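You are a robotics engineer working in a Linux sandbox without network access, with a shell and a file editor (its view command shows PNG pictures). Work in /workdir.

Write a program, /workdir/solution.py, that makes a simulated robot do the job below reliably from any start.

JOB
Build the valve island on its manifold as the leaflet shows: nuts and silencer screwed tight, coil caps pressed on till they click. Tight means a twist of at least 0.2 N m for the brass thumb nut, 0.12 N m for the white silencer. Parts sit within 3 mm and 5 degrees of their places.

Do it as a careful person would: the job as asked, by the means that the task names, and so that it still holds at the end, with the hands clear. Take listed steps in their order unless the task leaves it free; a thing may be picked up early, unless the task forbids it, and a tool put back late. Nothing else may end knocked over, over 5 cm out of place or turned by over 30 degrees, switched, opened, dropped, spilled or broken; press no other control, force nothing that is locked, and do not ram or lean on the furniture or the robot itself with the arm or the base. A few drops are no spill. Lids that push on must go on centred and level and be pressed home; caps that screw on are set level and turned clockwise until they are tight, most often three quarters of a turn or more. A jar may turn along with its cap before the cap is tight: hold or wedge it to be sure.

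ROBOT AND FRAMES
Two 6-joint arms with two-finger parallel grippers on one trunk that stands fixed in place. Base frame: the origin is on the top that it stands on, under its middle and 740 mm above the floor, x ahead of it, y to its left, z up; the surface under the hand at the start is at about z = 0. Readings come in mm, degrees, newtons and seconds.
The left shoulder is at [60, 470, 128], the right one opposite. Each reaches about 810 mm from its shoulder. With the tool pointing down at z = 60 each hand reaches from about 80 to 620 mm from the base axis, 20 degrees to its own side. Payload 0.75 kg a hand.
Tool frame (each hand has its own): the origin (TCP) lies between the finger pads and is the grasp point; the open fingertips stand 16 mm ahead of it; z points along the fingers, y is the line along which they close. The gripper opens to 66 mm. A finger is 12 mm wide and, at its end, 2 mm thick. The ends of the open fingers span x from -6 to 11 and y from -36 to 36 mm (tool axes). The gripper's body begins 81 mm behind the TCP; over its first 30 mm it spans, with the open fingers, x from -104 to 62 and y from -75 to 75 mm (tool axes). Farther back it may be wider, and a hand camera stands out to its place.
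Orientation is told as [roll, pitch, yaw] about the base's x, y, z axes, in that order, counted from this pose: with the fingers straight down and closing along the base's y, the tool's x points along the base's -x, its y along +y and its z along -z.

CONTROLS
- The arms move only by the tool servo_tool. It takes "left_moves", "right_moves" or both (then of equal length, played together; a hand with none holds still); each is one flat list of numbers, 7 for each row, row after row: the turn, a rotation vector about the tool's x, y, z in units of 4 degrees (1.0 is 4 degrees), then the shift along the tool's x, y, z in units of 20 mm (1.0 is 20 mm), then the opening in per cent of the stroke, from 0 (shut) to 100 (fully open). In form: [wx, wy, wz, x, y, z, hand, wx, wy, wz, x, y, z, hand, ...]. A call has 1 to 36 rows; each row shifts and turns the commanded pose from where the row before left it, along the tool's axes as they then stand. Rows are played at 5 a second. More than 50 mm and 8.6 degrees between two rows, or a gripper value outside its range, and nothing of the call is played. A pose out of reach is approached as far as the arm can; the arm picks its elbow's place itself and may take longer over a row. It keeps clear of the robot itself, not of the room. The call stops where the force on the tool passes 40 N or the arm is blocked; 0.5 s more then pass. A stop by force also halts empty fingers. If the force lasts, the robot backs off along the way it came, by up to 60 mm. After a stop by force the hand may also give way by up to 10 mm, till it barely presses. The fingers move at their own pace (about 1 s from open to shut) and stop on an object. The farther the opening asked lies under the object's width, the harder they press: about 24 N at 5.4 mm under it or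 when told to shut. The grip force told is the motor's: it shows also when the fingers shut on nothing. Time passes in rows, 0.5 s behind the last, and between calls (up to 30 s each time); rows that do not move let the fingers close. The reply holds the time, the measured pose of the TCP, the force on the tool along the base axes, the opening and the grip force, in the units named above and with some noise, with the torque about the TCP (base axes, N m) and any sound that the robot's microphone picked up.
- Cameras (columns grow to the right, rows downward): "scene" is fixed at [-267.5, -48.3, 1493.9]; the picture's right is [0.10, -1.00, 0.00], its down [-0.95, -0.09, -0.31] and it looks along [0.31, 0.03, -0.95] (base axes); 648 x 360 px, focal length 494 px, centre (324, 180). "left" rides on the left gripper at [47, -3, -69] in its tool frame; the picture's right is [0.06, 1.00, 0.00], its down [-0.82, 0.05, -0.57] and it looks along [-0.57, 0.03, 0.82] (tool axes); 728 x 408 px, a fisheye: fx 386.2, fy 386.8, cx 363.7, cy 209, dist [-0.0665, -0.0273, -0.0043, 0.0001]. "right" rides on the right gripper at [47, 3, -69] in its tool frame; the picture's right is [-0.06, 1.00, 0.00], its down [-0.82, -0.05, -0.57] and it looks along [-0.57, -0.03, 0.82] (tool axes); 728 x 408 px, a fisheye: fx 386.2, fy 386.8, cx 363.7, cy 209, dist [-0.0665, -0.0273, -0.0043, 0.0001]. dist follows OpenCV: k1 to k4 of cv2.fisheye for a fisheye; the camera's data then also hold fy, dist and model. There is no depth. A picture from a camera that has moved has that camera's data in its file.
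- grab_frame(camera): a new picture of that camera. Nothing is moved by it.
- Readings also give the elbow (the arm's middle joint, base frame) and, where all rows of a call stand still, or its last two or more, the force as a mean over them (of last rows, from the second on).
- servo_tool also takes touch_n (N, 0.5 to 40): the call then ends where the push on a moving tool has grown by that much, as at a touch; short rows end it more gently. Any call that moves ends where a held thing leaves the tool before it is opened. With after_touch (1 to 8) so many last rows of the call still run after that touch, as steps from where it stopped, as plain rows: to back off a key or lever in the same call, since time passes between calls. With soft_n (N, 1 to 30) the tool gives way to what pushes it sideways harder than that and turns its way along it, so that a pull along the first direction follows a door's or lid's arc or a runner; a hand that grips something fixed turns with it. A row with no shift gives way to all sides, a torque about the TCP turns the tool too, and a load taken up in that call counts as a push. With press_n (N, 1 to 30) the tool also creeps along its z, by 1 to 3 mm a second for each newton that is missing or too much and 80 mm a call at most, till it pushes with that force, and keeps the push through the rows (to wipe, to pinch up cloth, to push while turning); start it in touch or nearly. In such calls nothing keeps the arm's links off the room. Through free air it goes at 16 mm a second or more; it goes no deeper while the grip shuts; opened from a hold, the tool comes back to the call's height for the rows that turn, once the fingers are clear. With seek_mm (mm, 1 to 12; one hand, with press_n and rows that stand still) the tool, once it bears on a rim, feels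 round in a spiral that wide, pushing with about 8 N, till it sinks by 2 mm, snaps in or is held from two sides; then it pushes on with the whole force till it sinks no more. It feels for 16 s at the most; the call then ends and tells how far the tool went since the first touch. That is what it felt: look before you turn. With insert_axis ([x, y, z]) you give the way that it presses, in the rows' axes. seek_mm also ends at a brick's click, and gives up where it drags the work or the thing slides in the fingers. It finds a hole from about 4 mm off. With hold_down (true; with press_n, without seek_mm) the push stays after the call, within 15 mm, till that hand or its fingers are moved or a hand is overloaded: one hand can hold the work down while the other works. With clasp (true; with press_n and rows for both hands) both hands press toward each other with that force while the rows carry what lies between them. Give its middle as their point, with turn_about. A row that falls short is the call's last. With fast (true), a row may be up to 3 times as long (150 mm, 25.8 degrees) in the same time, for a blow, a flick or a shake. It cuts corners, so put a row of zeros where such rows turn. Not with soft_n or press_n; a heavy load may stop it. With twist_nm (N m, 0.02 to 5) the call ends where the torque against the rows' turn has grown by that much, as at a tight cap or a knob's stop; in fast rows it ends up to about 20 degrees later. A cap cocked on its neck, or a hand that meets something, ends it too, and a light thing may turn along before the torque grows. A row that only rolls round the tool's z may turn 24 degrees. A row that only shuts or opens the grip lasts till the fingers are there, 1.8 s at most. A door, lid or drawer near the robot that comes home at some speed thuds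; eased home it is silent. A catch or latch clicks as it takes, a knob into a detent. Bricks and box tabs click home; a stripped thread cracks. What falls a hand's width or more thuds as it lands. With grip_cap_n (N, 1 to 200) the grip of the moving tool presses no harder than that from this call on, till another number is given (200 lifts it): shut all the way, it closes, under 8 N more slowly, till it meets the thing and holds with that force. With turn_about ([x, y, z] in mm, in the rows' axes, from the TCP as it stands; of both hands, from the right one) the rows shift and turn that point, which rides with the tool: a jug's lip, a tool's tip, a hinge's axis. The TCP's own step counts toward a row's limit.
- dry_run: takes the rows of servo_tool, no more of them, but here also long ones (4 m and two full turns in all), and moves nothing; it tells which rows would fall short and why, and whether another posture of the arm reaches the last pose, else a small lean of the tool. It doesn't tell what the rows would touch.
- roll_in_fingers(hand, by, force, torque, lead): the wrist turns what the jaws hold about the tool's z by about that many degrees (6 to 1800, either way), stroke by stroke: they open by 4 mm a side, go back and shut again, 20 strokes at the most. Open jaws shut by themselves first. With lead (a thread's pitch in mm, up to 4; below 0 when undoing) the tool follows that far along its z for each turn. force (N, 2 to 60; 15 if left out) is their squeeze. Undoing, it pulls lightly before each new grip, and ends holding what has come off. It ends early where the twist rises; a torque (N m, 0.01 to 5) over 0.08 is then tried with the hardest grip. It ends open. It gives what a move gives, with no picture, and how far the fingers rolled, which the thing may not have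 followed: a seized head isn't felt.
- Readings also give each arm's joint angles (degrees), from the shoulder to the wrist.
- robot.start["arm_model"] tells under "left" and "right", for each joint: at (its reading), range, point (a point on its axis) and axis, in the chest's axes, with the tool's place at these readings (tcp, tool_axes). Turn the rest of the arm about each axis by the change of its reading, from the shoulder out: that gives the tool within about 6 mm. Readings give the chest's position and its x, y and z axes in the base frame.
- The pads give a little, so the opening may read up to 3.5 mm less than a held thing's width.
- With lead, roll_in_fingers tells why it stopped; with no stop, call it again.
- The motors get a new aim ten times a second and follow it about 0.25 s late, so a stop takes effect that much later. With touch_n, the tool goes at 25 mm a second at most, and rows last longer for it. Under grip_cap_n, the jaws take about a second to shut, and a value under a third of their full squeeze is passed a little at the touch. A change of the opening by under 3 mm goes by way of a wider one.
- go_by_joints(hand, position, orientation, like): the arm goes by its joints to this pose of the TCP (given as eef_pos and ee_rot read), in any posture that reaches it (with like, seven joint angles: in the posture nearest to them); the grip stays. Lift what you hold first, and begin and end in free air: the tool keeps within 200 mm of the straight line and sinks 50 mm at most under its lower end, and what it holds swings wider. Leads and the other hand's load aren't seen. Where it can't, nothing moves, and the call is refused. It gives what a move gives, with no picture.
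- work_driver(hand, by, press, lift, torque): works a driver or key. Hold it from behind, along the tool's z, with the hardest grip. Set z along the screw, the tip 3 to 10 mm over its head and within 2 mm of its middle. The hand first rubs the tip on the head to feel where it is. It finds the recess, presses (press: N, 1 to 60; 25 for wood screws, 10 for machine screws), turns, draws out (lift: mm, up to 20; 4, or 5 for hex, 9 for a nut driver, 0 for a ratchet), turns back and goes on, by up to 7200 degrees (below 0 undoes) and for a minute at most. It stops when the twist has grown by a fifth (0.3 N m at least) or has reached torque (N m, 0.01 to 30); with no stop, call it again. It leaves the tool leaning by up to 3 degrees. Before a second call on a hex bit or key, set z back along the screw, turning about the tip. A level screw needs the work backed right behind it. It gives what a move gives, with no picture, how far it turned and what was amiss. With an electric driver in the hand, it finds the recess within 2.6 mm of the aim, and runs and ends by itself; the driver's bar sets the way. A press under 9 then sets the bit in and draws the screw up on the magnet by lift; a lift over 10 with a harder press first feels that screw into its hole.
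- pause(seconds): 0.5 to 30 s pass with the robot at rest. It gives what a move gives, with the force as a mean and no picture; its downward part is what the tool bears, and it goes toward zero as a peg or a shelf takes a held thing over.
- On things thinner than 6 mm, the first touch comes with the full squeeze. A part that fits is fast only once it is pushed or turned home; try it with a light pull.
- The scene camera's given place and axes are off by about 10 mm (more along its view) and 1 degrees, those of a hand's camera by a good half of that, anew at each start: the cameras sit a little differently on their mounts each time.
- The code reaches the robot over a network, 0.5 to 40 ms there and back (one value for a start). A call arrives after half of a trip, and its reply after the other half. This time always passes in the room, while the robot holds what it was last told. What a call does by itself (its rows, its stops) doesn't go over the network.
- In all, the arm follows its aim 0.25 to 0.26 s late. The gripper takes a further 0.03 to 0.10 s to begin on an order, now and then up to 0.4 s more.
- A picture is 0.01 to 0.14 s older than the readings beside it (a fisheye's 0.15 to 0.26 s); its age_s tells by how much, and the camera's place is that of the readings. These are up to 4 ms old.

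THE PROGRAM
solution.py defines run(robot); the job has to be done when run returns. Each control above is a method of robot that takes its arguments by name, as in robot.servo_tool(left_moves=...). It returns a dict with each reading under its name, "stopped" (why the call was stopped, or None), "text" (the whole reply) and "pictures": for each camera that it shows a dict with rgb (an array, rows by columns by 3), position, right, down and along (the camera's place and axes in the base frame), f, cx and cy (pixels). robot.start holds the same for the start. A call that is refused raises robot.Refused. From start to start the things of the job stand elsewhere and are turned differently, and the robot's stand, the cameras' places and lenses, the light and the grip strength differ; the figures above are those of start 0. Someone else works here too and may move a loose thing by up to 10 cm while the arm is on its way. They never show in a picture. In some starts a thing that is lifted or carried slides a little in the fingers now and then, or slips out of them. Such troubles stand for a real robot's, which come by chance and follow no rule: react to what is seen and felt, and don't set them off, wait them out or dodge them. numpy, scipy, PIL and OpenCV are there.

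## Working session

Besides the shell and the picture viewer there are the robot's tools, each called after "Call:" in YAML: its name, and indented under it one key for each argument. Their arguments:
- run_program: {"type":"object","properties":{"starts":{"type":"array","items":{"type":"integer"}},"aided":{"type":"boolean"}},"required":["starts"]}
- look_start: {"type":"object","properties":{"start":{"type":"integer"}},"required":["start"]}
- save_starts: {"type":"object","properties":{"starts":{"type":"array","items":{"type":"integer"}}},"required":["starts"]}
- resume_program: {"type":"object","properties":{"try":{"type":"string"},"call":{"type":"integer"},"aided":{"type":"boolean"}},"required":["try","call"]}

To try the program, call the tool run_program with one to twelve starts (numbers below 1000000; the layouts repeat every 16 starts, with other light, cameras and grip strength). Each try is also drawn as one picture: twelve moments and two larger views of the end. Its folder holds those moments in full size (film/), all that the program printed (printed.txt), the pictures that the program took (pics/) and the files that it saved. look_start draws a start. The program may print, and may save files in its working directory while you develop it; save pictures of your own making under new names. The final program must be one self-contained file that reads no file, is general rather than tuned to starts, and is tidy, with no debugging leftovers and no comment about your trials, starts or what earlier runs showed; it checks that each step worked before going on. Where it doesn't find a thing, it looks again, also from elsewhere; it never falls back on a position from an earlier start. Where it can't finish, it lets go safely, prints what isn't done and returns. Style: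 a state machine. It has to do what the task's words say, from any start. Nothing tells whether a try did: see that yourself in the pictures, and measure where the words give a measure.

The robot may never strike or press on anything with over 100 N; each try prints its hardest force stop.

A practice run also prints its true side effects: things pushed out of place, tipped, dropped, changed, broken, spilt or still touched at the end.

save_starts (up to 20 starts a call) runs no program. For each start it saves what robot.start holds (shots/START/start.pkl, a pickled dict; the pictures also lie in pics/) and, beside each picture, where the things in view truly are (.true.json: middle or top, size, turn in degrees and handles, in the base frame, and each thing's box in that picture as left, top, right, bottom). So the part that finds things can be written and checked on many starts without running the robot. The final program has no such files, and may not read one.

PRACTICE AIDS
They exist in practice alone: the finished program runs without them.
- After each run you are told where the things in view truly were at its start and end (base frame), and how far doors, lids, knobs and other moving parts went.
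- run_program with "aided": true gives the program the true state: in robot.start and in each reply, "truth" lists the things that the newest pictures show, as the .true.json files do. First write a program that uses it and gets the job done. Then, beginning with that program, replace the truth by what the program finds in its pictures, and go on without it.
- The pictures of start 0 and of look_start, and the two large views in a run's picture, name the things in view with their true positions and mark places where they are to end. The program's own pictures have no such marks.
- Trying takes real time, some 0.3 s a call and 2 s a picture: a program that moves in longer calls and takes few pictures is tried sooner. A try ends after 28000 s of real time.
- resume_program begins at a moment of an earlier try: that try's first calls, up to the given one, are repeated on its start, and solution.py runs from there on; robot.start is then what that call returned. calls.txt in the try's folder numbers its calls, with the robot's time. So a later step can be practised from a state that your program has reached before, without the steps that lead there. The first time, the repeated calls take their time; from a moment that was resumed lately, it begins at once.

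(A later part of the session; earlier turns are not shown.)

```bash
cd /workdir && cat src/d_arm.py src/e_plan.py
```

```text
from c_vision import *


# ----------------------------------------------------------------------------------------------------- arms

class Trouble(Exception):
    """A step that did not work."""


class Seated(Trouble):
    """The twist has risen while a part was turned."""


class Arm:
    """One arm, moved by world poses. Its joints come to rest short of their aims, which is allowed for here."""

    STROKE = 66.0
    FRICTION = np.array([0.1, 0.8, 0.35, 0.12, 0.15, 0.15]) * DEG
    SAG = np.array([0, 1.05, 0.55, 0, -0.1, 0]) * DEG

    def __init__(self, robot, side):
        self.robot, self.side, self.sounds = robot, side, ""
        mount = inverse(tool_reading(robot.start, side)) @ camera_reading(robot.start["pictures"][side])
        self.calibration = Calibration(side, mount)
        self.read(robot.start)
        self.opening, self.sag = self.STROKE, self.SAG
        self.aim, self.goal, self.ways, self.aim_known = self.q, self.q, np.zeros(6), False

    def read(self, reply):
        self.reply, self.width = reply, reply[self.side + "_width"]
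        self.q = joints_for(self.side, tool_reading(reply, self.side))
        self.sounds += str(reply.get("heard") or "")
        return reply

    @property
    def pose(self):
        return self.calibration.tool(self.q)

    @property
    def meant(self):
        """Where the tool was last sent."""
        return self.calibration.tool(self.goal)

    @property
    def twist(self):
        """The torque that the tool feels against a clockwise turn."""
        return -tool_reading(self.reply, self.side)[:3, 2] @ self.reply[self.side + "_ft_torque"]

    @property
    def shoulder(self):
        return apply(self.calibration.base, SHOULDERS[self.side])

    def reaches(self, pose):
        q = self.calibration.joints(pose)
        return bool(((q > JOINT_RANGE[0]) & (q < JOINT_RANGE[1])).all())

    def radius(self, places):
        return np.linalg.norm((places - self.shoulder)[..., :2], axis=-1)

    def wrist(self, pose):
        """The way from the shoulder to the wrist with the tool at this pose."""
        return apply(pose, (0, 0, -HAND)) - self.shoulder

    def headroom(self, pose):
        """How far the tool can be lifted from this pose before the arm is stretched."""
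        wrist = self.wrist(pose)
        return np.sqrt(max(601 ** 2 - wrist[:2] @ wrist[:2], 0)) - wrist[2]

    def admits(self, pose, opening):
        """Whether the robot lets the tool come down on this pose; near the arm's foot it is asked."""
        outward = (pose[:3, 3] - self.shoulder) * (1, 1, 0)
        if np.linalg.norm(outward) > 280:
            return True
        pose = shift(*-2 * outward / np.linalg.norm(outward)) @ pose
        aims = [self.calibration.joints(shift(z=height) @ pose) - self.sag for height in (120, 60, 30, 0)]
        moves = [self.step(*pair) for pair in itertools.pairwise([*np.linspace(self.aim, aims[0], 9), *aims[1:]])]
        return f" {len(moves)} (" not in self.robot.dry_run(**self.rows(moves, opening))["text"]

    def look(self):
        self.data = self.robot.grab_frame(camera=self.side)["pictures"][self.side]
        return self.calibration.picture(self.data, self.width)

    def step(self, before, after):
        return to_vector(inverse(forward(self.side, before)) @ forward(self.side, after))

    def rows(self, moves, opening):
        rows = [[*np.round(move / spread(4, 20), 8), 100 * opening / self.STROKE] for move in moves]
        return {self.side + "_moves": np.ravel(rows).tolist()}

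    def servo(self, moves, **options):
        return self.read(self.robot.servo_tool(**self.rows(moves, self.opening), **options))

    def play(self, aims, **options):
        """Sends these joint aims as rows of the tool."""
        moves = []
        for aim in aims:
            sizes = np.linalg.norm(self.step(self.aim, aim).reshape(2, 3), axis=1) / (8 * DEG, 45)
            rolls_only = np.array_equal(aim[:5], self.aim[:5])
            count = 1 + int(abs(aim[5] - self.aim[5]) / (23 * DEG) if rolls_only else sizes.max())
            moves += [self.step(*pair) for pair in itertools.pairwise(np.linspace(self.aim, aim, count + 1))]
            self.aim = aim
        for first in range(0, len(moves), 36):
            reply = self.servo(moves[first:first + 36], **options)
            stopped = reply["stopped"] or "out of reach" in reply["text"] and f"the {self.side} arm fell short"
            if stopped:
                self.name_aim()
                raise Seated() if "torque grew" in stopped else Trouble(stopped)

    def name_aim(self):
        """Sets the aim anew to where the tool rests; a stop or a search leaves it unknown."""
        self.aim, self.goal, self.ways = self.q - self.sag, self.q, np.zeros(6)
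        pose = forward(self.side, self.aim) @ DOWN
        try:
            self.read(self.robot.go_by_joints(
                hand=self.side, position=pose[:3, 3].tolist(), like=self.reply[self.side + "_joint angles"],
                orientation=Rotation.from_matrix(pose[:3, :3]).as_euler("xyz", degrees=True).tolist()))
            self.aim_known = True
        except self.robot.Refused:
            self.aim, self.aim_known = self.q, False

    def follow(self, poses, learn=0.0):
        """Goes through these poses, a row each. A move that ends in free air can learn how the joints sag."""
        self.follow_joints([self.calibration.joints(pose) for pose in poses], learn)

    def follow_joints(self, path, learn):
        start, aims = self.goal, [self.aim]
        for q in path:
            moving = np.abs(q - self.goal) > 0.04 * DEG
            self.ways = np.where(moving, np.sign(q - self.goal), self.ways)
            self.goal = np.where(moving, q, self.goal)
            aims.append(np.where(moving, q - self.sag + self.ways * self.FRICTION, aims[-1]))
        self.play(aims[1:] + aims[-1:])
        if learn and np.abs(self.q - self.goal).max() > 4 * DEG:
            self.name_aim()
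            raise Trouble(f"the {self.side} arm is not where it was sent")
        lesson = learn * self.aim_known * (self.q - self.goal) * (self.goal != start)
        self.sag = np.clip(self.sag + lesson, self.SAG - 1.5 * DEG, self.SAG + 1.5 * DEG)

    def glide(self, goal, step=5.0):
        """Goes straight to a pose nearby, by step a row."""
        self.follow(straight_way(self.meant, goal, step))

    def lift(self, height, step=6.0):
        self.glide(shift(z=np.clip(self.headroom(self.meant), 0, height)) @ self.meant, step)

    def land(self, goal, tolerance, tries=4):
        """Comes down on the goal till it is that near sideways; every joint arrives the same way each time."""
        swing, drop = np.array([0.45, 0, 0, -1.0, 0, 1.0]) * DEG, np.clip(self.headroom(goal), 6, 13)
        for _ in range(tries):
            path = [self.calibration.joints(shift(z=share * drop) @ goal) - aside * swing
                    for share, aside in ((1, 1), (1, 1), (0.77, 0.6), (0.54, 0.25), (0.35, 0), (0.15, 0), (0, 0))]
            rows = 1 + int(np.linalg.norm(self.meant[:3, 3] - goal[:3, 3] - drop * UP) / 12)
            self.follow_joints([*np.linspace(self.goal, path[0], rows + 1)[1:-1], *path], learn=0.6)
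            if apart(self.pose, goal) < tolerance:
                return

    def relaxed(self):
        """Returns the aim that takes the load off what the tool touches, and makes it the goal."""
        self.goal, self.ways = self.q, np.zeros(6)
        return self.q - self.sag

    def grip(self, opening, rows=3, aim=None, **options):
        self.opening = float(np.clip(opening, 0, self.STROKE))
        self.play([self.aim if aim is None else aim] * rows, **options)

    def roll_to(self, angle, step=22 * DEG, **options):
        """Turns the last joint alone, by step a row, and rests there."""
        angles = np.linspace(self.aim[5], angle, 2 + int(abs(angle - self.aim[5]) / step))
        self.goal = np.r_[self.goal[:5], angle]
        self.play([np.r_[self.aim[:5], each] for each in (*angles[1:], angle, angle)], **options)

    def seek(self):
        """Presses down lightly and feels round for a hole."""
        down = -tool_reading(self.reply, self.side)[2, :3]
        self.servo(np.zeros((4, 6)), press_n=12, seek_mm=4, insert_axis=down.tolist())
        self.name_aim()
from d_arm import *


# ------------------------------------------------------------------------------------------------- planning

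SUPPLE_REACH = 586.0  # With the wrist farther from the shoulder, the arm is too stiff and sticky to fit a part.


@dataclass(eq=False)
class Part:
    kind: Kind
    pose: np.ndarray
    mounted: bool = False
    fast: bool = False  # Whether it has clicked home or is tight.
    confirmed: bool = False  # Whether it has just been seen from several sides.
    tried: list = field(default_factory=list)  # The tool's poses with which it was not taken.


def find_parts(pictures, kind, count, things, least, shunned=(), near=None):
    """Up to so many parts of this kind with at least that support, besides the known things and the shunned poses."""
    tried, found = list(shunned), []
    for _, seed in spot_bar(pictures, things)[:6] if kind is BAR else spot(pictures, kind, things, near):
        if len(found) >= count + 8 or sum(each.support > 0.65 for each in found) >= count:
            break
        if any(apart(seed, pose) < 12 for pose in tried) or clearance(apply(seed, [(0, 0, 3)]), things) < 6:
            continue
        tried.append(seed)
        shown = [len(picture.edge_rows(kind.shape, seed, things, 3)) / np.linalg.norm(picture.eye - seed[:3, 3])
                 for picture in pictures]
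        views = [pictures[i] for i in np.argsort(shown)[::-1][:3] if shown[i] > 0.4 * max(shown)]
        if views:
            found.append(identify(views, kind, seed, things))
    parts = []
    for each in sorted(found, key=lambda each: -each.support):
        if each.support > least and all(apart(each.pose, part.pose) > 0.8 * kind.width for part in parts):
            parts.append(Part(kind, each.pose))
    return parts[:count]


class BareTable:
    """The places of the table that some picture has shown bare."""

    def __init__(self):
        xs, ys = (np.arange(low, high, 3) for low, high in TABLE.T)
        self.points = grid(xs, ys, [0]).reshape(len(xs), len(ys), 3)
        self.bare = np.zeros((len(xs), len(ys)), bool)

    def add(self, picture):
        colours, seen = picture.colours(self.points)
        rough = cv2.morphologyEx(colours.mean(2), cv2.MORPH_GRADIENT, np.ones((3, 3)))
        near = np.linalg.norm(self.points - picture.eye, axis=2) < 520
        even = seen & near & (rough < 0.07) & (np.ptp(colours, axis=2) < 0.07) & (np.abs(colours.mean(2) - 0.95) < 0.3)
        self.bare |= cv2.erode(even.astype(np.uint8), np.ones((5, 5))) > 0

    def at(self, points):
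        cells = np.clip(np.round((points[:, :2] - TABLE[0]) / 3).astype(int), 0, np.array(self.bare.shape) - 1)
        return self.bare[tuple(cells.T)]


def around(pose, things, radius=170.0):
    """The things that a hand at this pose might touch."""
    return [(shape, own) for shape, own in things if apart(pose, own) < radius + np.linalg.norm(shape.bounds)]


def alike(kind, pose):
    """The poses in which the part would stand just as in this one."""
    count = kind.ends or 12
    return [pose @ turn(2, 2 * np.pi * k / count) for k in range(count)]


def lean_and_yaw(tool):
    """Splits the tool's turn into a yaw of the upright tool and the rotation vector that then leans it."""
    axis = np.cross(tool[:3, 2], UP)
    lean = axis * np.arccos(np.clip(-tool[2, 2], -1, 1)) / (np.linalg.norm(axis) + 1e-12)
    return lean, heading(from_vector([*-lean, 0, 0, 0]) @ tool @ DOWN)


def crossing(arm, goal, via, step):
    """The tool's poses on a level way to over the goal, straight but for a bend over via, with the wrist kept in range."""
    (lean, yaw), (last_lean, last_yaw) = lean_and_yaw(arm.meant), lean_and_yaw(goal)
    change = arm.calibration.joints(goal) - arm.goal
    swing = last_yaw - yaw + 2 * np.pi * np.round((change[0] - change[5] - last_yaw + yaw) / (2 * np.pi))
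    corners = np.array([arm.meant[:2, 3], *([] if via is None else [via]), goal[:2, 3]])
    along = np.r_[0, np.cumsum(np.linalg.norm(np.diff(corners, axis=0), axis=1) + 1e-6)]
    count = 2 + int(max(along[-1] / step, abs(swing) / (7 * DEG), np.linalg.norm(last_lean - lean) / (4 * DEG)))
    return [from_vector([*lean + share * (last_lean - lean), *(np.interp(share * along[-1], along, c) for c in corners.T),
                         min(arm.meant[2, 3], goal[2, 3])]) @ turn(2, yaw + share * swing) @ DOWN
            for share in np.linspace(0, 1, count)]


def clear_lift(arm, pose, points, things, floor, margin):
    """How far the pose must be lifted for these points of the tool to clear the things, and the room then left."""
    points, things, most = apply(pose, points), around(pose, things), min(arm.headroom(pose), 330 - pose[2, 3])
    lift = max(0, floor - points[:, 2].min())
    while True:
        lift = min(lift, most)
        room = min(clearance(points + lift * UP, things, margin), points[:, 2].min() + lift - 5)
        if room >= margin or lift == most:
            return lift, room
        lift += max(6, margin - room)


def route(arm, goal, points, things, floor, step, margin=15.0):
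    """The poses of a way to the goal that keeps these points of the tool over the floor and clear of the things."""
    best, least = None, np.inf
    for via in (None, *itertools.product((-220, -120, 0), (-340, -200, 0, 200, 340))):
        poses, lifts = crossing(arm, goal, via, step), []
        cost = step * len(poses) + 60 * (via is not None)
        for pose in poses:
            if cost < least:
                lift, room = clear_lift(arm, pose, points, things, floor, margin)
                cost += step * lift / 100 + 8 * (margin - room) if room > 2 else np.inf
                lifts.append(lift)
        if cost < least:
            for end, pose in ((0, arm.meant), (-1, goal)):
                lifts[end] = max(lifts[end], pose[2, 3] - poses[end][2, 3])
            slopes = 16 * np.abs(np.subtract.outer(range(len(poses)), range(len(poses))))
            poses = [shift(z=min(lift, arm.headroom(pose))) @ pose for lift, pose in zip((lifts - slopes).max(1), poses)]
            if all(map(arm.reaches, poses[1:-1])):
                best, least = poses, cost
    if best is None:
        raise Trouble(f"the {arm.side} arm has no free way")
    return best


@dataclass(eq=False)
class Grasp:
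    """An arm and its tool's pose in the part's frame; fitting says whether the part can be fitted when held so."""
    arm: Arm
    grip: np.ndarray
    fitting: bool
    score: float


def standing(pose):
    """The pose without a tilt that is too small to matter."""
    return level(pose) if tilt(pose) < 6 * DEG else pose


def finger_room(kind, tool, things):
    """The room round the open hand at this pose, and the opening that leaves the most."""
    return max((min(gap / 2, clearance(apply(tool, hand_points(kind.width + gap)), things)), kind.width + gap)
               for gap in (16, 10, 6))


def taking_pose(part, grip):
    """The tool's pose for this grip, lifted where an open finger would else be in the table."""
    tool = standing(part.pose) @ grip
    return shift(z=max(0, -apply(tool, hand_points(part.kind.width + 10))[:, 2].min())) @ tool


def grasps(arms, part, things, pitches=(0, -15, 15, -30, 30, -45, 45, -60, 60)):
    """The ways to take the part where it stands, best first."""
    kind, found, things = part.kind, [], around(part.pose, things)
    yaws = np.arange(0, 360, 180 if kind.ends else 30) * DEG
    for arm, yaw, pitch, place in itertools.product(arms, yaws, sorted({*pitches, *kind.leans}), kind.places):
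        along = shift(x=place) @ turn(2, yaw) if kind.ends else turn(2, yaw) @ shift(x=place)
        grip = shift(z=kind.hold + 4 * abs(np.sin(pitch * DEG))) @ along @ turn(1, pitch * DEG) @ DOWN @ shift(-4, 0, -16)
        tool = taking_pose(part, grip)
        if arm.headroom(tool) > 50 and arm.reaches(tool) and arm.reaches(shift(z=50) @ tool):
            points = apply(tool, hand_points(kind.width))
            room = finger_room(kind, tool, things)[0]
            if room > 1 and points[np.linalg.norm(points - tool[:3, 3], axis=1) > 60, 2].min() > 10:
                cramped = (max(0, np.abs(arm.calibration.joints(tool)[5]) / DEG - 135) / 10
                           + max(0, np.linalg.norm(arm.wrist(tool)) - 565) / 6)
                failed = sum(max(0, tool[:3, 0] @ other[:3, 0]) ** 4 for other in part.tried)
                score = min(room, 6) - abs(pitch) / 4 - abs(place) / 8 - cramped - 3 * failed
                found.append(Grasp(arm, grip, pitch in kind.leans, score))
    return sorted(found, key=lambda grasp: -grasp.score)


def room_to_put(arm, kind, tool, things, above):
    """How much room the opened hand has at this pose; below zero if it cannot come down there from above."""
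    if not (arm.reaches(tool) and arm.reaches(shift(z=above) @ tool)):
        return -1.0
    return clearance(apply(shift(z=4) @ tool, hand_points(kind.width + 8)), things, 8)


def turning_pose(arm, kind, seat):
    """The upright pose on a round part's axis with the last joint at zero."""
    pose = tool_pose(seat[:3, 3] + (kind.hold + 16) * UP)
    return pose @ turn(2, -arm.calibration.joints(pose)[5])


def best_seat(arm, kind, grip, seat, things):
    """Of the ways round that the part may sit, the one that suits this grip best: (room, pose)."""
    if kind.twist and not arm.reaches(shift(z=40) @ turning_pose(arm, kind, seat)):
        return -1.0, seat
    things = around(seat, things)
    options = [(room_to_put(arm, kind, pose @ grip, things, kind.entry + 17), pose) for pose in alike(kind, seat)
               if np.linalg.norm(arm.wrist(shift(z=kind.entry) @ pose @ grip)) < SUPPLE_REACH]
    return max(options, key=lambda option: option[0] + np.cos(heading(option[1] @ grip @ DOWN)), default=(-1.0, seat))


def fits_directly(grasp, kind, seat, things):
    return grasp.fitting and best_seat(grasp.arm, kind, grasp.grip, seat, things)[0] > 1
```

```bash
cd /workdir && cat -n src/f_job.py | sed -n 1,250p
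```

```text
     1	from e_plan import *
     2	
     3	
     4	# -------------------------------------------------------------------------------------------------- the job
     5	
     6	# Poses of the right tool in the base frame (x, y, z, yaw and pitch in degrees); the left one's are mirrored.
     7	PARK = (270, -410, 270, 0, 10)
     8	FINGER_VIEW = (250, -250, 220, 0, 25)
     9	FIRST_VIEWS = [(300, -120, 240, 15, 10), (240, -110, 290, 30, 10), (300, -220, 280, 80, 15), (220, -140, 330, 10, 10)]
    10	SURVEY_VIEWS = [(220, -140, 340, -90, 30), (300, -420, 300, -90, 30), (340, -380, 300, -30, 15),
    11	                (300, -300, 300, 60, 15), (300, -300, 300, 120, 15), (240, -110, 290, 30, 10)]
    12	AMPLE = 14.0
    13	
    14	
    15	class Job:
    16	    """The state machine: each state is a method that returns the next one."""
    17	
    18	    PATIENCE = 60  # How many states one step of the leaflet may take.
    19	
    20	    def __init__(self, robot):
    21	        self.robot = robot
    22	        self.arms = [Arm(robot, side) for side in SHOULDERS]
    23	        self.steps, self.parts, self.fixed, self.bare = leaflet_steps(), [], [], BareTable()
    24	        self.shunned = {kind: [] for kind in KINDS}
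    25	        self.arm, self.part, self.grasp, self.grip, self.spot, self.seat = None, None, None, None, None, None
    26	        self.effort, self.surveys, self.calibrated = 0, 0, False
    27	
    28	    def run(self, state):
    29	        while state and self.effort < self.PATIENCE:
    30	            self.effort += 1
    31	            try:
    32	                state = state()
    33	            except (Trouble, self.robot.Refused) as trouble:
    34	                print(f"Trouble: {trouble}")
    35	                state = self.recover
    36	        self.finish()
    37	
    38	    # -- moving and looking
    39	
    40	    def things(self, *but):
    41	        return self.fixed + [(part.kind.shape, part.pose) for part in self.parts if part not in but]
    42	
    43	    def holds(self):
    44	        return self.grip is not None and self.arm.opening == 0 and abs(self.arm.width - self.part.kind.width) < 4
    45	
    46	    def view_pose(self, arm, view):
    47	        x, y, z, yaw, pitch = view
    48	        sign = -1 if arm.side == "left" else 1
    49	        return arm.calibration.base @ tool_pose((x, sign * y, z), sign * yaw * DEG, pitch * DEG)
    50	
    51	    def use(self, arm):
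    52	        """Makes this the working arm, with the other one out of its way."""
    53	        if self.arm not in (None, arm):
    54	            self.travel(self.view_pose(self.arm, PARK))
    55	        self.arm = arm
    56	
    57	    def travel(self, goal):
    58	        """Goes to the goal: low and slowly with a part, else over all parts and with the fingers opened on the way."""
    59	        arm = self.arm
    60	        if not arm.aim_known:
    61	            arm.name_aim()
    62	        if self.grip is None:
    63	            poses = route(arm, goal, hand_points(Arm.STROKE)[::2], self.things(), floor=80, step=30)
    64	            arm.follow(straight_way(arm.meant, poses[0], 15))
    65	            arm.opening, rise = Arm.STROKE, []
    66	        else:
    67	            points = np.r_[hand_points(self.part.kind.width)[::2], apply(inverse(self.grip), self.part.kind.points)]
    68	            poses = route(arm, goal, points, self.things(self.part), floor=24, step=18)
    69	            rise = straight_way(arm.meant, poses[0], 12)
    70	        arm.follow(rise + poses[1:] + straight_way(poses[-1], goal, 15), learn=0.5)
    71	
    72	    def hand_room(self, pose):
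    73	        """The room round the open hand at this pose, up to what is ample; below zero if the pose is out of reach."""
    74	        return clearance(apply(pose, hand_points(Arm.STROKE)), self.things(), AMPLE) if self.arm.reaches(pose) else -1
    75	
    76	    def gaze(self, point, yaw, pitch, distance):
    77	        """The tool's pose that has this point between the open fingers in the picture."""
    78	        pose = tool_pose((0, 0, 0), yaw, pitch)
    79	        return shift(*point - apply(pose @ self.arm.calibration.mount, (0, 0.2 * distance, distance))) @ pose
    80	
    81	    def look_at(self, point, distance, yaws):
    82	        """A list with a picture of the point, taken along the first of these yaws that the arm can manage."""
    83	        for yaw, pitch, farther in itertools.product(yaws, (0, -15, 15, -30), (0, 50, -30)):
    84	            pose = self.gaze(point, yaw, pitch * DEG, distance + farther)
    85	            if self.hand_room(pose) == AMPLE and self.arm.headroom(pose) > 10:
    86	                self.travel(pose)
    87	                return [self.arm.look()]
    88	        return []
    89	
    90	    # -- getting to know the arms and the table
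    91	
    92	    def calibrate(self):
    93	        for arm in self.arms:
    94	            self.use(arm)
    95	            self.travel(self.view_pose(arm, PARK))
    96	        for arm in self.arms:
    97	            self.use(arm)
    98	            self.fixed = [(ROBOT, arm.calibration.base)]
    99	            self.find_fingers()
   100	            self.find_world()
   101	            self.travel(self.view_pose(arm, PARK))
   102	            self.arm = None
   103	        self.fixed = [(ROBOT, self.arms[0].calibration.base), (MANIFOLD, np.eye(4)), self.fixed[2]]
   104	        self.calibrated = True
   105	        return self.survey
   106	
   107	    def find_fingers(self):
   108	        arm = self.arm
   109	        for view in (FINGER_VIEW, *SURVEY_VIEWS):
   110	            self.travel(self.view_pose(arm, view))
   111	            shots = []
   112	            for opening in (23, Arm.STROKE):
   113	                arm.grip(opening)
   114	                arm.look()
   115	                shots.append((arm.data, arm.width))
   116	            if arm.calibration.see_fingers(shots):
   117	                return
   118	        raise Trouble(f"the {arm.side} camera does not show the fingers")
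   119	
   120	    def find_world(self):
   121	        arm, calibration = self.arm, self.arm.calibration
   122	        for view in FIRST_VIEWS:
   123	            self.travel(self.view_pose(arm, view))
   124	            picture = arm.look()
   125	            found = find_manifold(picture)
   126	            if found.support > 0.7:
   127	                break
   128	        else:
   129	            raise Trouble("the manifold was not found")
   130	        calibration.see_manifold(arm.data, picture, found)
   131	        self.fixed = [(ROBOT, calibration.base), (MANIFOLD, np.eye(4)), (LEAFLET, shift(x=120) @ LEAFLET_LEAN)]
   132	        sign = 1 if arm.side == "left" else -1
   133	        for yaw, pitch, distance in ((70, 0, 225), (0, 5, 195), (-60, 10, 215), (20, -15, 200), (120, 15, 215)):
   134	            views = (self.gaze(np.array([0, sign * y, DECK]), -sign * yaw * DEG, pitch * DEG, distance) for y in range(40, 140, 10))
   135	            goal = next((pose for pose in views if arm.reaches(shift(z=15) @ pose) and self.hand_room(pose) == AMPLE), None)
   136	            if goal is not None:
   137	                self.travel(goal)
   138	                self.see_manifold(arm.look(), 20)
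   139	        if len(calibration.sightings) < 4:
   140	            raise Trouble(f"the {arm.side} arm could not be calibrated")
   141	
   142	    def see_manifold(self, picture, slack):
   143	        views, offsets = [(picture, MANIFOLD)], steps(slack, 2)
   144	        start = scan(views, [turn(2, yaw * DEG) for yaw in steps(4, 2)], grid(offsets, offsets, [0]), 2, every=3)[0][1]
   145	        found = fit(views, start, spread(3, 15), reaches=(12, 10, 8, 6, 4, 3, 2, 2))
   146	        if found.support > 0.65:
   147	            self.arm.calibration.see_manifold(self.arm.data, picture, found)
   148	
   149	    def survey(self):
   150	        """Looks over the whole table, each time from other places, for the parts that are not known."""
   151	        pictures, aside = [], np.array([25, -20, -15, 20, 0]) * (0, 1, -1)[self.surveys % 3]
   152	        self.surveys += 1
   153	        for arm in self.arms[::-1]:
   154	            self.use(arm)
   155	            shots = []
   156	            for view in SURVEY_VIEWS:
   157	                if arm.reaches(self.view_pose(arm, view + aside)):
   158	                    self.travel(self.view_pose(arm, view + aside))
   159	                    shots.append(arm.look())
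   160	            table = grid(np.arange(-400, 130, 20), steps(560, 20), [0])
   161	            arm.calibration.grey = np.median(np.concatenate(
   162	                [colours[seen] * shot.grey for shot in shots for colours, seen in [shot.colours(table)]]), axis=0)
   163	            for shot in shots:
   164	                shot.grey = arm.calibration.grey
   165	                self.bare.add(shot)
   166	            pictures += shots
   167	        self.fixed[2] = LEAFLET, find_leaflet(pictures)[0]
   168	        for kind in KINDS:
   169	            count = kind.count - sum(part.kind is kind for part in self.parts)
   170	            self.parts += find_parts(pictures, kind, count, self.things(), self.shunned[kind]) if count else []
   171	        return self.survey if self.surveys == 1 and len(self.parts) < len(self.steps) else self.choose
   172	
   173	    # -- one part after another
   174	
   175	    def choose(self):
   176	        """Picks the part for the next step and a way to take it; it goes by way of the table if it must."""
   177	        if not self.steps:
   178	            return None
   179	        kind, seat = self.steps[0]
   180	        candidates, options = [part for part in self.parts if part.kind is kind and not part.mounted], []
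   181	        if not candidates:
   182	            self.effort += 10
   183	            return self.survey
   184	        for part in candidates:
   185	            things = self.things(part)
   186	            for grasp in grasps(self.arms, part, things):
   187	                direct = fits_directly(grasp, kind, seat, things)
   188	                options.append((grasp.score + 20 * direct + 3 * (part is self.part) - apart(part.pose, seat) / 200,
   189	                                part, grasp, direct))
   190	        for _, part, grasp, direct in sorted(options, key=lambda option: -option[0])[:8] or self.blockers(candidates):
   191	            spot = None if direct else self.relay_spot(part, grasp.arm, grasp.grip)
   192	            if direct or spot is not None:
   193	                self.part, self.grasp, self.spot, self.seat = part, grasp, spot, None
   194	                return self.approach
   195	        self.part = candidates[self.effort % len(candidates)]
   196	        raise Trouble(f"no {kind.name} can be taken")
   197	
   198	    def blockers(self, candidates):
   199	        """Options to move another loose part that keeps the fingers from one of these."""
   200	        for part, other in itertools.product(candidates, self.parts):
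   201	            if not other.mounted and other.kind is not part.kind and apart(part.pose, other.pose) < 200:
   202	                if grasps(self.arms, part, self.things(part, other)):
   203	                    yield from ((0, other, grasp, False) for grasp in grasps(self.arms, other, self.things(other))[:4])
   204	
   205	    def relay_spot(self, part, arm, grip):
   206	        """A free place on the table where this arm can put the part, and from where it can go to its seat."""
   207	        kind, things = part.kind, self.things(part)
   208	        seat = next(seat for each, seat in self.steps if each is kind)
   209	        taker = min(self.arms, key=lambda each: each.radius(seat[:3, 3]))
   210	        places = grid(np.arange(-330, 120, 8), steps(500, 8), [0])
   211	        far = np.maximum(arm.radius(places), taker.radius(places))
   212	        ways = np.linalg.norm(places - seat[:3, 3], axis=1) + np.linalg.norm(places - part.pose[:3, 3], axis=1)
   213	        places = places[np.argsort(np.maximum(far, 500) + 0.1 * ways)[:(far < 600).sum()]]
   214	        outline, tries = grid(steps(kind.length / 2 + 3, 3), steps(kind.width / 2 + 9, 3), [0]), 0
   215	        for place, yaw in itertools.product(places[self.bare.at(places)], np.arange(0, 360, 30) * DEG):
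   216	            pose = shift(*place) @ turn(2, yaw)
   217	            if (self.bare.at(apply(pose, outline)).all() and room_to_put(arm, kind, pose @ grip, things, 60) > 5
   218	                    and clearance(apply(pose, kind.points), things) > 15):
   219	                if any(grasp.score > 3 and fits_directly(grasp, kind, seat, things)
   220	                       for grasp in grasps([taker], Part(kind, pose), things, pitches=())):
   221	                    return pose
   222	                tries += 1
   223	                if tries > 60:
   224	                    return None
   225	        return None
   226	
   227	    def approach(self):
   228	        """Looks at the part and its neighbours from just above."""
   229	        part, grasp, kind = self.part, self.grasp, self.part.kind
   230	        self.use(grasp.arm)
   231	        tool, pictures = standing(part.pose) @ grasp.grip, []
   232	        part.tried.append(tool)
   233	        if kind is BAR:
   234	            hole = min(apply(part.pose, [(-STUD_Y, 0, 8), (STUD_Y, 0, 8)]), key=self.arm.radius)
   235	            pictures = self.look_at(hole, 160, heading(tool @ DOWN) + np.array([0, 40, -40, 90, -90]) * DEG)
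   236	        views = (shift(z=lift) @ tool @ shift(x=back) for lift in range(45, 160, 10) for back in (20, 10, 0))
   237	        goal = max(views, key=self.hand_room)
   238	        if self.hand_room(goal) < 3:
   239	            raise Trouble(f"there is no view of the {kind.name}")
   240	        self.travel(goal)
   241	        pictures.append(self.arm.look())
   242	        found = identify(pictures, kind, part.pose, self.things(part))
   243	        if found.support < 0.5:
   244	            return self.search
   245	        part.pose = found.pose
   246	        for other in self.parts:
   247	            if other is not part and not other.mounted and other.kind is not BAR and apart(other.pose, part.pose) < 70:
   248	                found = examine(pictures, other.kind, other.pose, self.things(other))
   249	                other.pose = found.pose if found.support > 0.65 and found.points > 60 else other.pose
   250	        self.bare.add(pictures[-1])
```

```bash
cd /workdir && cat -n src/f_job.py | sed -n 250,470p
```

```text
   250	        self.bare.add(pictures[-1])
   251	        new = standing(part.pose) @ grasp.grip
   252	        if (apart(new, tool) < 15 and new[:3, 0] @ tool[:3, 0] > np.cos(15 * DEG) and self.arm.reaches(new)
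   253	                and finger_room(kind, new, self.things(part))[0] > 0.8):
   254	            return self.pick
   255	        part.tried.pop()
   256	        return self.choose
   257	
   258	    def pick(self):
   259	        arm, part, kind = self.arm, self.part, self.part.kind
   260	        tool = standing(part.pose) @ self.grasp.grip
   261	        over = standing(part.pose) @ shift(z=kind.top - kind.hold + 5) @ self.grasp.grip
   262	        arm.opening = finger_room(kind, tool, self.things(part))[1]
   263	        arm.glide(shift(z=arm.meant[2, 3] - over[2, 3]) @ over, 12)
   264	        arm.land(over, 1.2, tries=3)
   265	        arm.glide(tool, 4)
   266	        if arm.pose[2, 3] - tool[2, 3] > 7:
   267	            raise Trouble(f"the fingers cannot get down beside the {kind.name}")
   268	        arm.grip(0, rows=4, aim=arm.relaxed(), grip_cap_n=200)
   269	        # The fingers centre and straighten the part; only its place along and up them is left as it was.
   270	        off = to_vector(inverse(arm.pose) @ part.pose @ self.grasp.grip) * (0, 1, 0, 1, 0, 1)
   271	        self.grip = self.grasp.grip @ inverse(from_vector(off))
   272	        if not self.holds():
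   273	            raise Trouble(f"the fingers missed the {kind.name}")
   274	        part.tried.clear()
   275	        arm.lift(25)
   276	        return self.mount if self.spot is None else self.put_down
   277	
   278	    def see_held(self, picture):
   279	        """Finds how the part sits in the fingers, where it may have slid or tipped."""
   280	        if not self.holds():
   281	            raise Trouble(f"the {self.part.kind.name} has left the fingers")
   282	        kind, tool = self.part.kind, picture.pose @ inverse(self.arm.calibration.mount)
   283	        views, pose, pads = [(picture, kind.shape)], tool @ inverse(self.grip), tool @ shift(4, 0, 12)
   284	        tipped = [pads @ turn(1, angle * DEG) @ inverse(pads) @ pose for angle in steps(10, 2 if kind is BAR else 5)]
   285	        starts = scan(views, tipped, grid(steps(7, 0.7), [0], steps(7, 0.7)) @ tool[:3, :3].T, 2.5, every=3)
   286	        fits = [fit(views, start, spread(0.6, 1.5), reaches=(6, 4, 3, 2, 2)) for start in (pose, starts[0][1], starts[1][1])]
   287	        found = max(fits, key=lambda each: each.support + 0.06 * (each is fits[0]))
   288	        self.grip = inverse(found.pose) @ tool
   289	        return found
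   290	
   291	    def see_island(self, picture, others):
   292	        island = Group([(MANIFOLD, np.eye(4))] + [(part.kind.shape, part.pose) for part in self.parts if part.mounted])
   293	        return fit([(picture, island)], np.eye(4), spread(0.1, (0.6, 0.6, 0.3)), others, reaches=(5, 4, 3, 2, 2))
   294	
   295	    def let_go(self):
   296	        arm = self.arm
   297	        self.part.pose, self.grip = standing(arm.pose @ inverse(self.grip)), None
   298	        arm.play([arm.relaxed()])
   299	        arm.grip(self.part.kind.width + 8)
   300	
   301	    def back_off(self):
   302	        self.arm.lift(self.part.kind.top - self.part.kind.hold + 12)
   303	
   304	    def put_down(self):
   305	        arm = self.arm
   306	        self.travel(shift(z=25) @ self.spot @ self.grip)
   307	        self.see_held(arm.look())
   308	        arm.glide(shift(z=-1.5) @ self.spot @ self.grip, 4)
   309	        self.let_go()
   310	        self.part.pose[2, 3] = self.spot[2, 3]
   311	        self.back_off()
   312	        return self.choose
   313	
   314	    def aim_at_seat(self):
   315	        """Looks at the held part and the island; returns the tool's pose that puts the part on its seat."""
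   316	        picture = self.arm.look()
   317	        held = self.see_held(picture)
   318	        return self.see_island(picture, [(self.part.kind.shape, held.pose)]).pose @ self.seat @ self.grip
   319	
   320	    def mount(self):
   321	        """Lowers the held part onto its seat in stages, and feels for the way in where it meets a rim."""
   322	        arm, part, kind = self.arm, self.part, self.part.kind
   323	        self.seat = best_seat(arm, kind, self.grip, self.steps[0][1], self.things(part))[1]
   324	        self.travel(shift(z=kind.entry + 15) @ self.seat @ self.grip)
   325	        arm.sounds = ""
   326	        for _ in range(3):
   327	            goal = self.aim_at_seat()
   328	            arm.land(shift(z=kind.entry + 2.5) @ goal, 0.7)
   329	            for height in [*np.arange(kind.entry - 4.5, 0, -8), -2]:
   330	                arm.glide(shift(z=height) @ goal, 3.6)
   331	                if arm.pose[2, 3] - goal[2, 3] - height > 3.5:
   332	                    break
   333	            if arm.pose[2, 3] - goal[2, 3] > kind.short + 2.5:
   334	                goal = self.aim_at_seat()
   335	                if arm.pose[2, 3] - goal[2, 3] > kind.short + 2.5 and apart(arm.pose, goal) < 3:
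   336	                    arm.seek()
   337	            if arm.pose[2, 3] - goal[2, 3] <= kind.short + 2.5:
   338	                break
   339	            arm.lift(goal[2, 3] + kind.entry + 12 - arm.meant[2, 3])
   340	        else:
   341	            raise Trouble(f"the {kind.name} does not go on")
   342	        if kind is CAP and "snap" not in arm.sounds:
   343	            arm.glide(shift(z=goal[2, 3] - 7 - arm.meant[2, 3]) @ arm.meant, 2)
   344	        part.fast = kind is CAP and "snap" in arm.sounds
   345	        self.let_go()
   346	        if kind.twist:
   347	            return self.screw
   348	        self.back_off()
   349	        return self.check
   350	
   351	    def screw(self):
   352	        """Turns the part down stroke by stroke, till the wrist feels well over the twist that makes it tight."""
   353	        arm, part, kind = self.arm, self.part, self.part.kind
   354	        upright = turning_pose(arm, kind, shift(z=1) @ self.seat)
   355	        arm.opening = kind.width + 9
   356	        arm.glide(upright @ turn(2, arm.goal[5]), 3)
   357	        for _ in range(14):
   358	            arm.roll_to(-145 * DEG)
   359	            arm.grip(0, grip_cap_n=kind.squeeze)
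   360	            if abs(arm.width - kind.width) > 4:
   361	                raise Trouble(f"the fingers missed the {kind.name}")
   362	            arm.roll_to(105 * DEG)
   363	            twists = [arm.twist]
   364	            while max(twists[-3:]) > 0.1 and max(twists) < 1.25 * kind.twist + 0.06 and arm.goal[5] < 155 * DEG:
   365	                arm.roll_to(arm.goal[5] + 3 * DEG)
   366	                twists.append(arm.twist)
   367	            arm.grip(kind.width + 9)
   368	            if max(twists) > kind.twist + 0.06:
   369	                part.fast = True
   370	                break
   371	        self.effort += 10
   372	        self.back_off()
   373	        return self.check
   374	
   375	    def press(self):
   376	        """Pushes on a cap's top with the shut fingers."""
   377	        arm = self.arm
   378	        top = shift(*self.seat[:3, 3] + CAP.top * UP - arm.meant[:3, 3]) @ arm.meant @ shift(-4, 0, -16)
   379	        arm.glide(shift(z=14) @ top)
   380	        arm.grip(0, grip_cap_n=200)
   381	        arm.land(shift(z=8) @ top, 1.0)
   382	        arm.glide(shift(z=-7) @ top, 2)
   383	        self.part.fast = arm.reply[arm.side + "_force"][2] > 15
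   384	        arm.lift(22)
   385	        arm.grip(CAP.width + 8)
   386	        return self.check
   387	
   388	    def check(self):
   389	        """Looks whether the part sits on its seat."""
   390	        part, kind, seat = self.part, self.part.kind, self.seat
   391	        picture, others = self.arm.look(), self.things(part)
   392	        island, views = self.see_island(picture, [(kind.shape, seat)]).pose, [(picture, kind.shape)]
   393	        start = scan(views, [island @ seat], grid(steps(3, 0.75), steps(3, 0.75), steps(8, 0.75)), 2, others)[0][1]
   394	        fits = [fit(views, pose, spread(1, 1), others) for pose in (island @ seat, start)]
   395	        found = max(fits, key=lambda each: each.support + 0.05 * (each is fits[0]))
   396	        pose = inverse(island) @ found.pose
   397	        off = to_vector(inverse(seat) @ pose)
   398	        if found.support > 0.4 and np.hypot(*off[3:5]) < 2.4 and np.linalg.norm(off[:3]) < 4 * DEG:
   399	            if kind.twist and not part.fast:
   400	                return self.screw
   401	            if kind is CAP and (not part.fast or off[5] > 2.4):
   402	                return self.press
   403	            if abs(off[5]) < 2.4:
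   404	                part.pose, part.mounted = shift(*pose[:2, 3], seat[2, 3]) @ turn(2, heading(pose)), True
   405	                self.steps.pop(0)
   406	                self.part, self.seat, self.effort = None, None, 0
   407	                return self.choose
   408	        print(f"The {kind.name} does not sit on its seat.")
   409	        self.seat = None
   410	        return self.search
   411	
   412	    # -- when something has gone wrong
   413	
   414	    def search(self):
   415	        """Looks from three sides round the place where the part was last."""
   416	        part, place = self.part, self.part.pose[:3, 3]
   417	        self.use(min(self.arms, key=lambda arm: arm.radius(place)))
   418	        line = np.arctan2(*(place - self.arm.shoulder)[1::-1])
   419	        pictures = [picture for swing in (-75 * DEG, 75 * DEG, 0)
   420	                    for picture in self.look_at(place, 250, line + swing * np.array([1, 0.6, 0.3]))]
   421	        self.parts.remove(part)
   422	        found = identify(pictures, part.kind, part.pose, self.things())
   423	        again = [Part(part.kind, found.pose)] if found.support > 0.55 else find_parts(
   424	            pictures, part.kind, 1, self.things(), near=place)
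   425	        if not again:
   426	            self.shunned[part.kind].append(part.pose)
   427	            self.part, self.effort = None, self.effort + 5
   428	            return self.survey
   429	        part.pose = again[0].pose
   430	        self.parts.append(part)
   431	        return self.choose
   432	
   433	    def recover(self):
   434	        """Frees the hand after a trouble, and takes up the work from what can be seen."""
   435	        arm, part = self.arm, self.part
   436	        if self.holds():
   437	            arm.lift(part.kind.entry + 15 if self.seat is not None else 10)
   438	            spot = self.relay_spot(part, arm, self.grip)
   439	            self.spot, self.seat = part.pose if spot is None else spot, None
   440	            return self.put_down
   441	        if self.grip is not None:
   442	            last, self.grip = arm.pose @ inverse(self.grip), None
   443	            part.pose = level(last) if self.seat is not None and apart(last, self.seat) < 5 else shift(z=-last[2, 3]) @ level(last)
   444	        arm.grip(max(arm.width + 8, arm.opening))
   445	        arm.lift(40)
   446	        if not self.calibrated:
   447	            self.effort += 15
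   448	            return self.calibrate
   449	        if part is None:
   450	            return self.survey
   451	        return self.check if self.seat is not None and apart(part.pose, self.seat) < 5 else self.search
   452	
   453	    def finish(self):
   454	        """Lets go of what is still held, parks the arms and tells what is left."""
   455	        try:
   456	            if self.holds():
   457	                self.recover()()
   458	            self.travel(self.view_pose(self.arm, PARK))
   459	        except (Trouble, self.robot.Refused) as trouble:
   460	            print(f"Trouble: {trouble}")
   461	        print("Not done: " + ", ".join(kind.name for kind, _ in self.steps) if self.steps else "The valve island is built.")
   462	
   463	
   464	def run(robot):
   465	    job = Job(robot)
   466	    job.run(job.calibrate)
```

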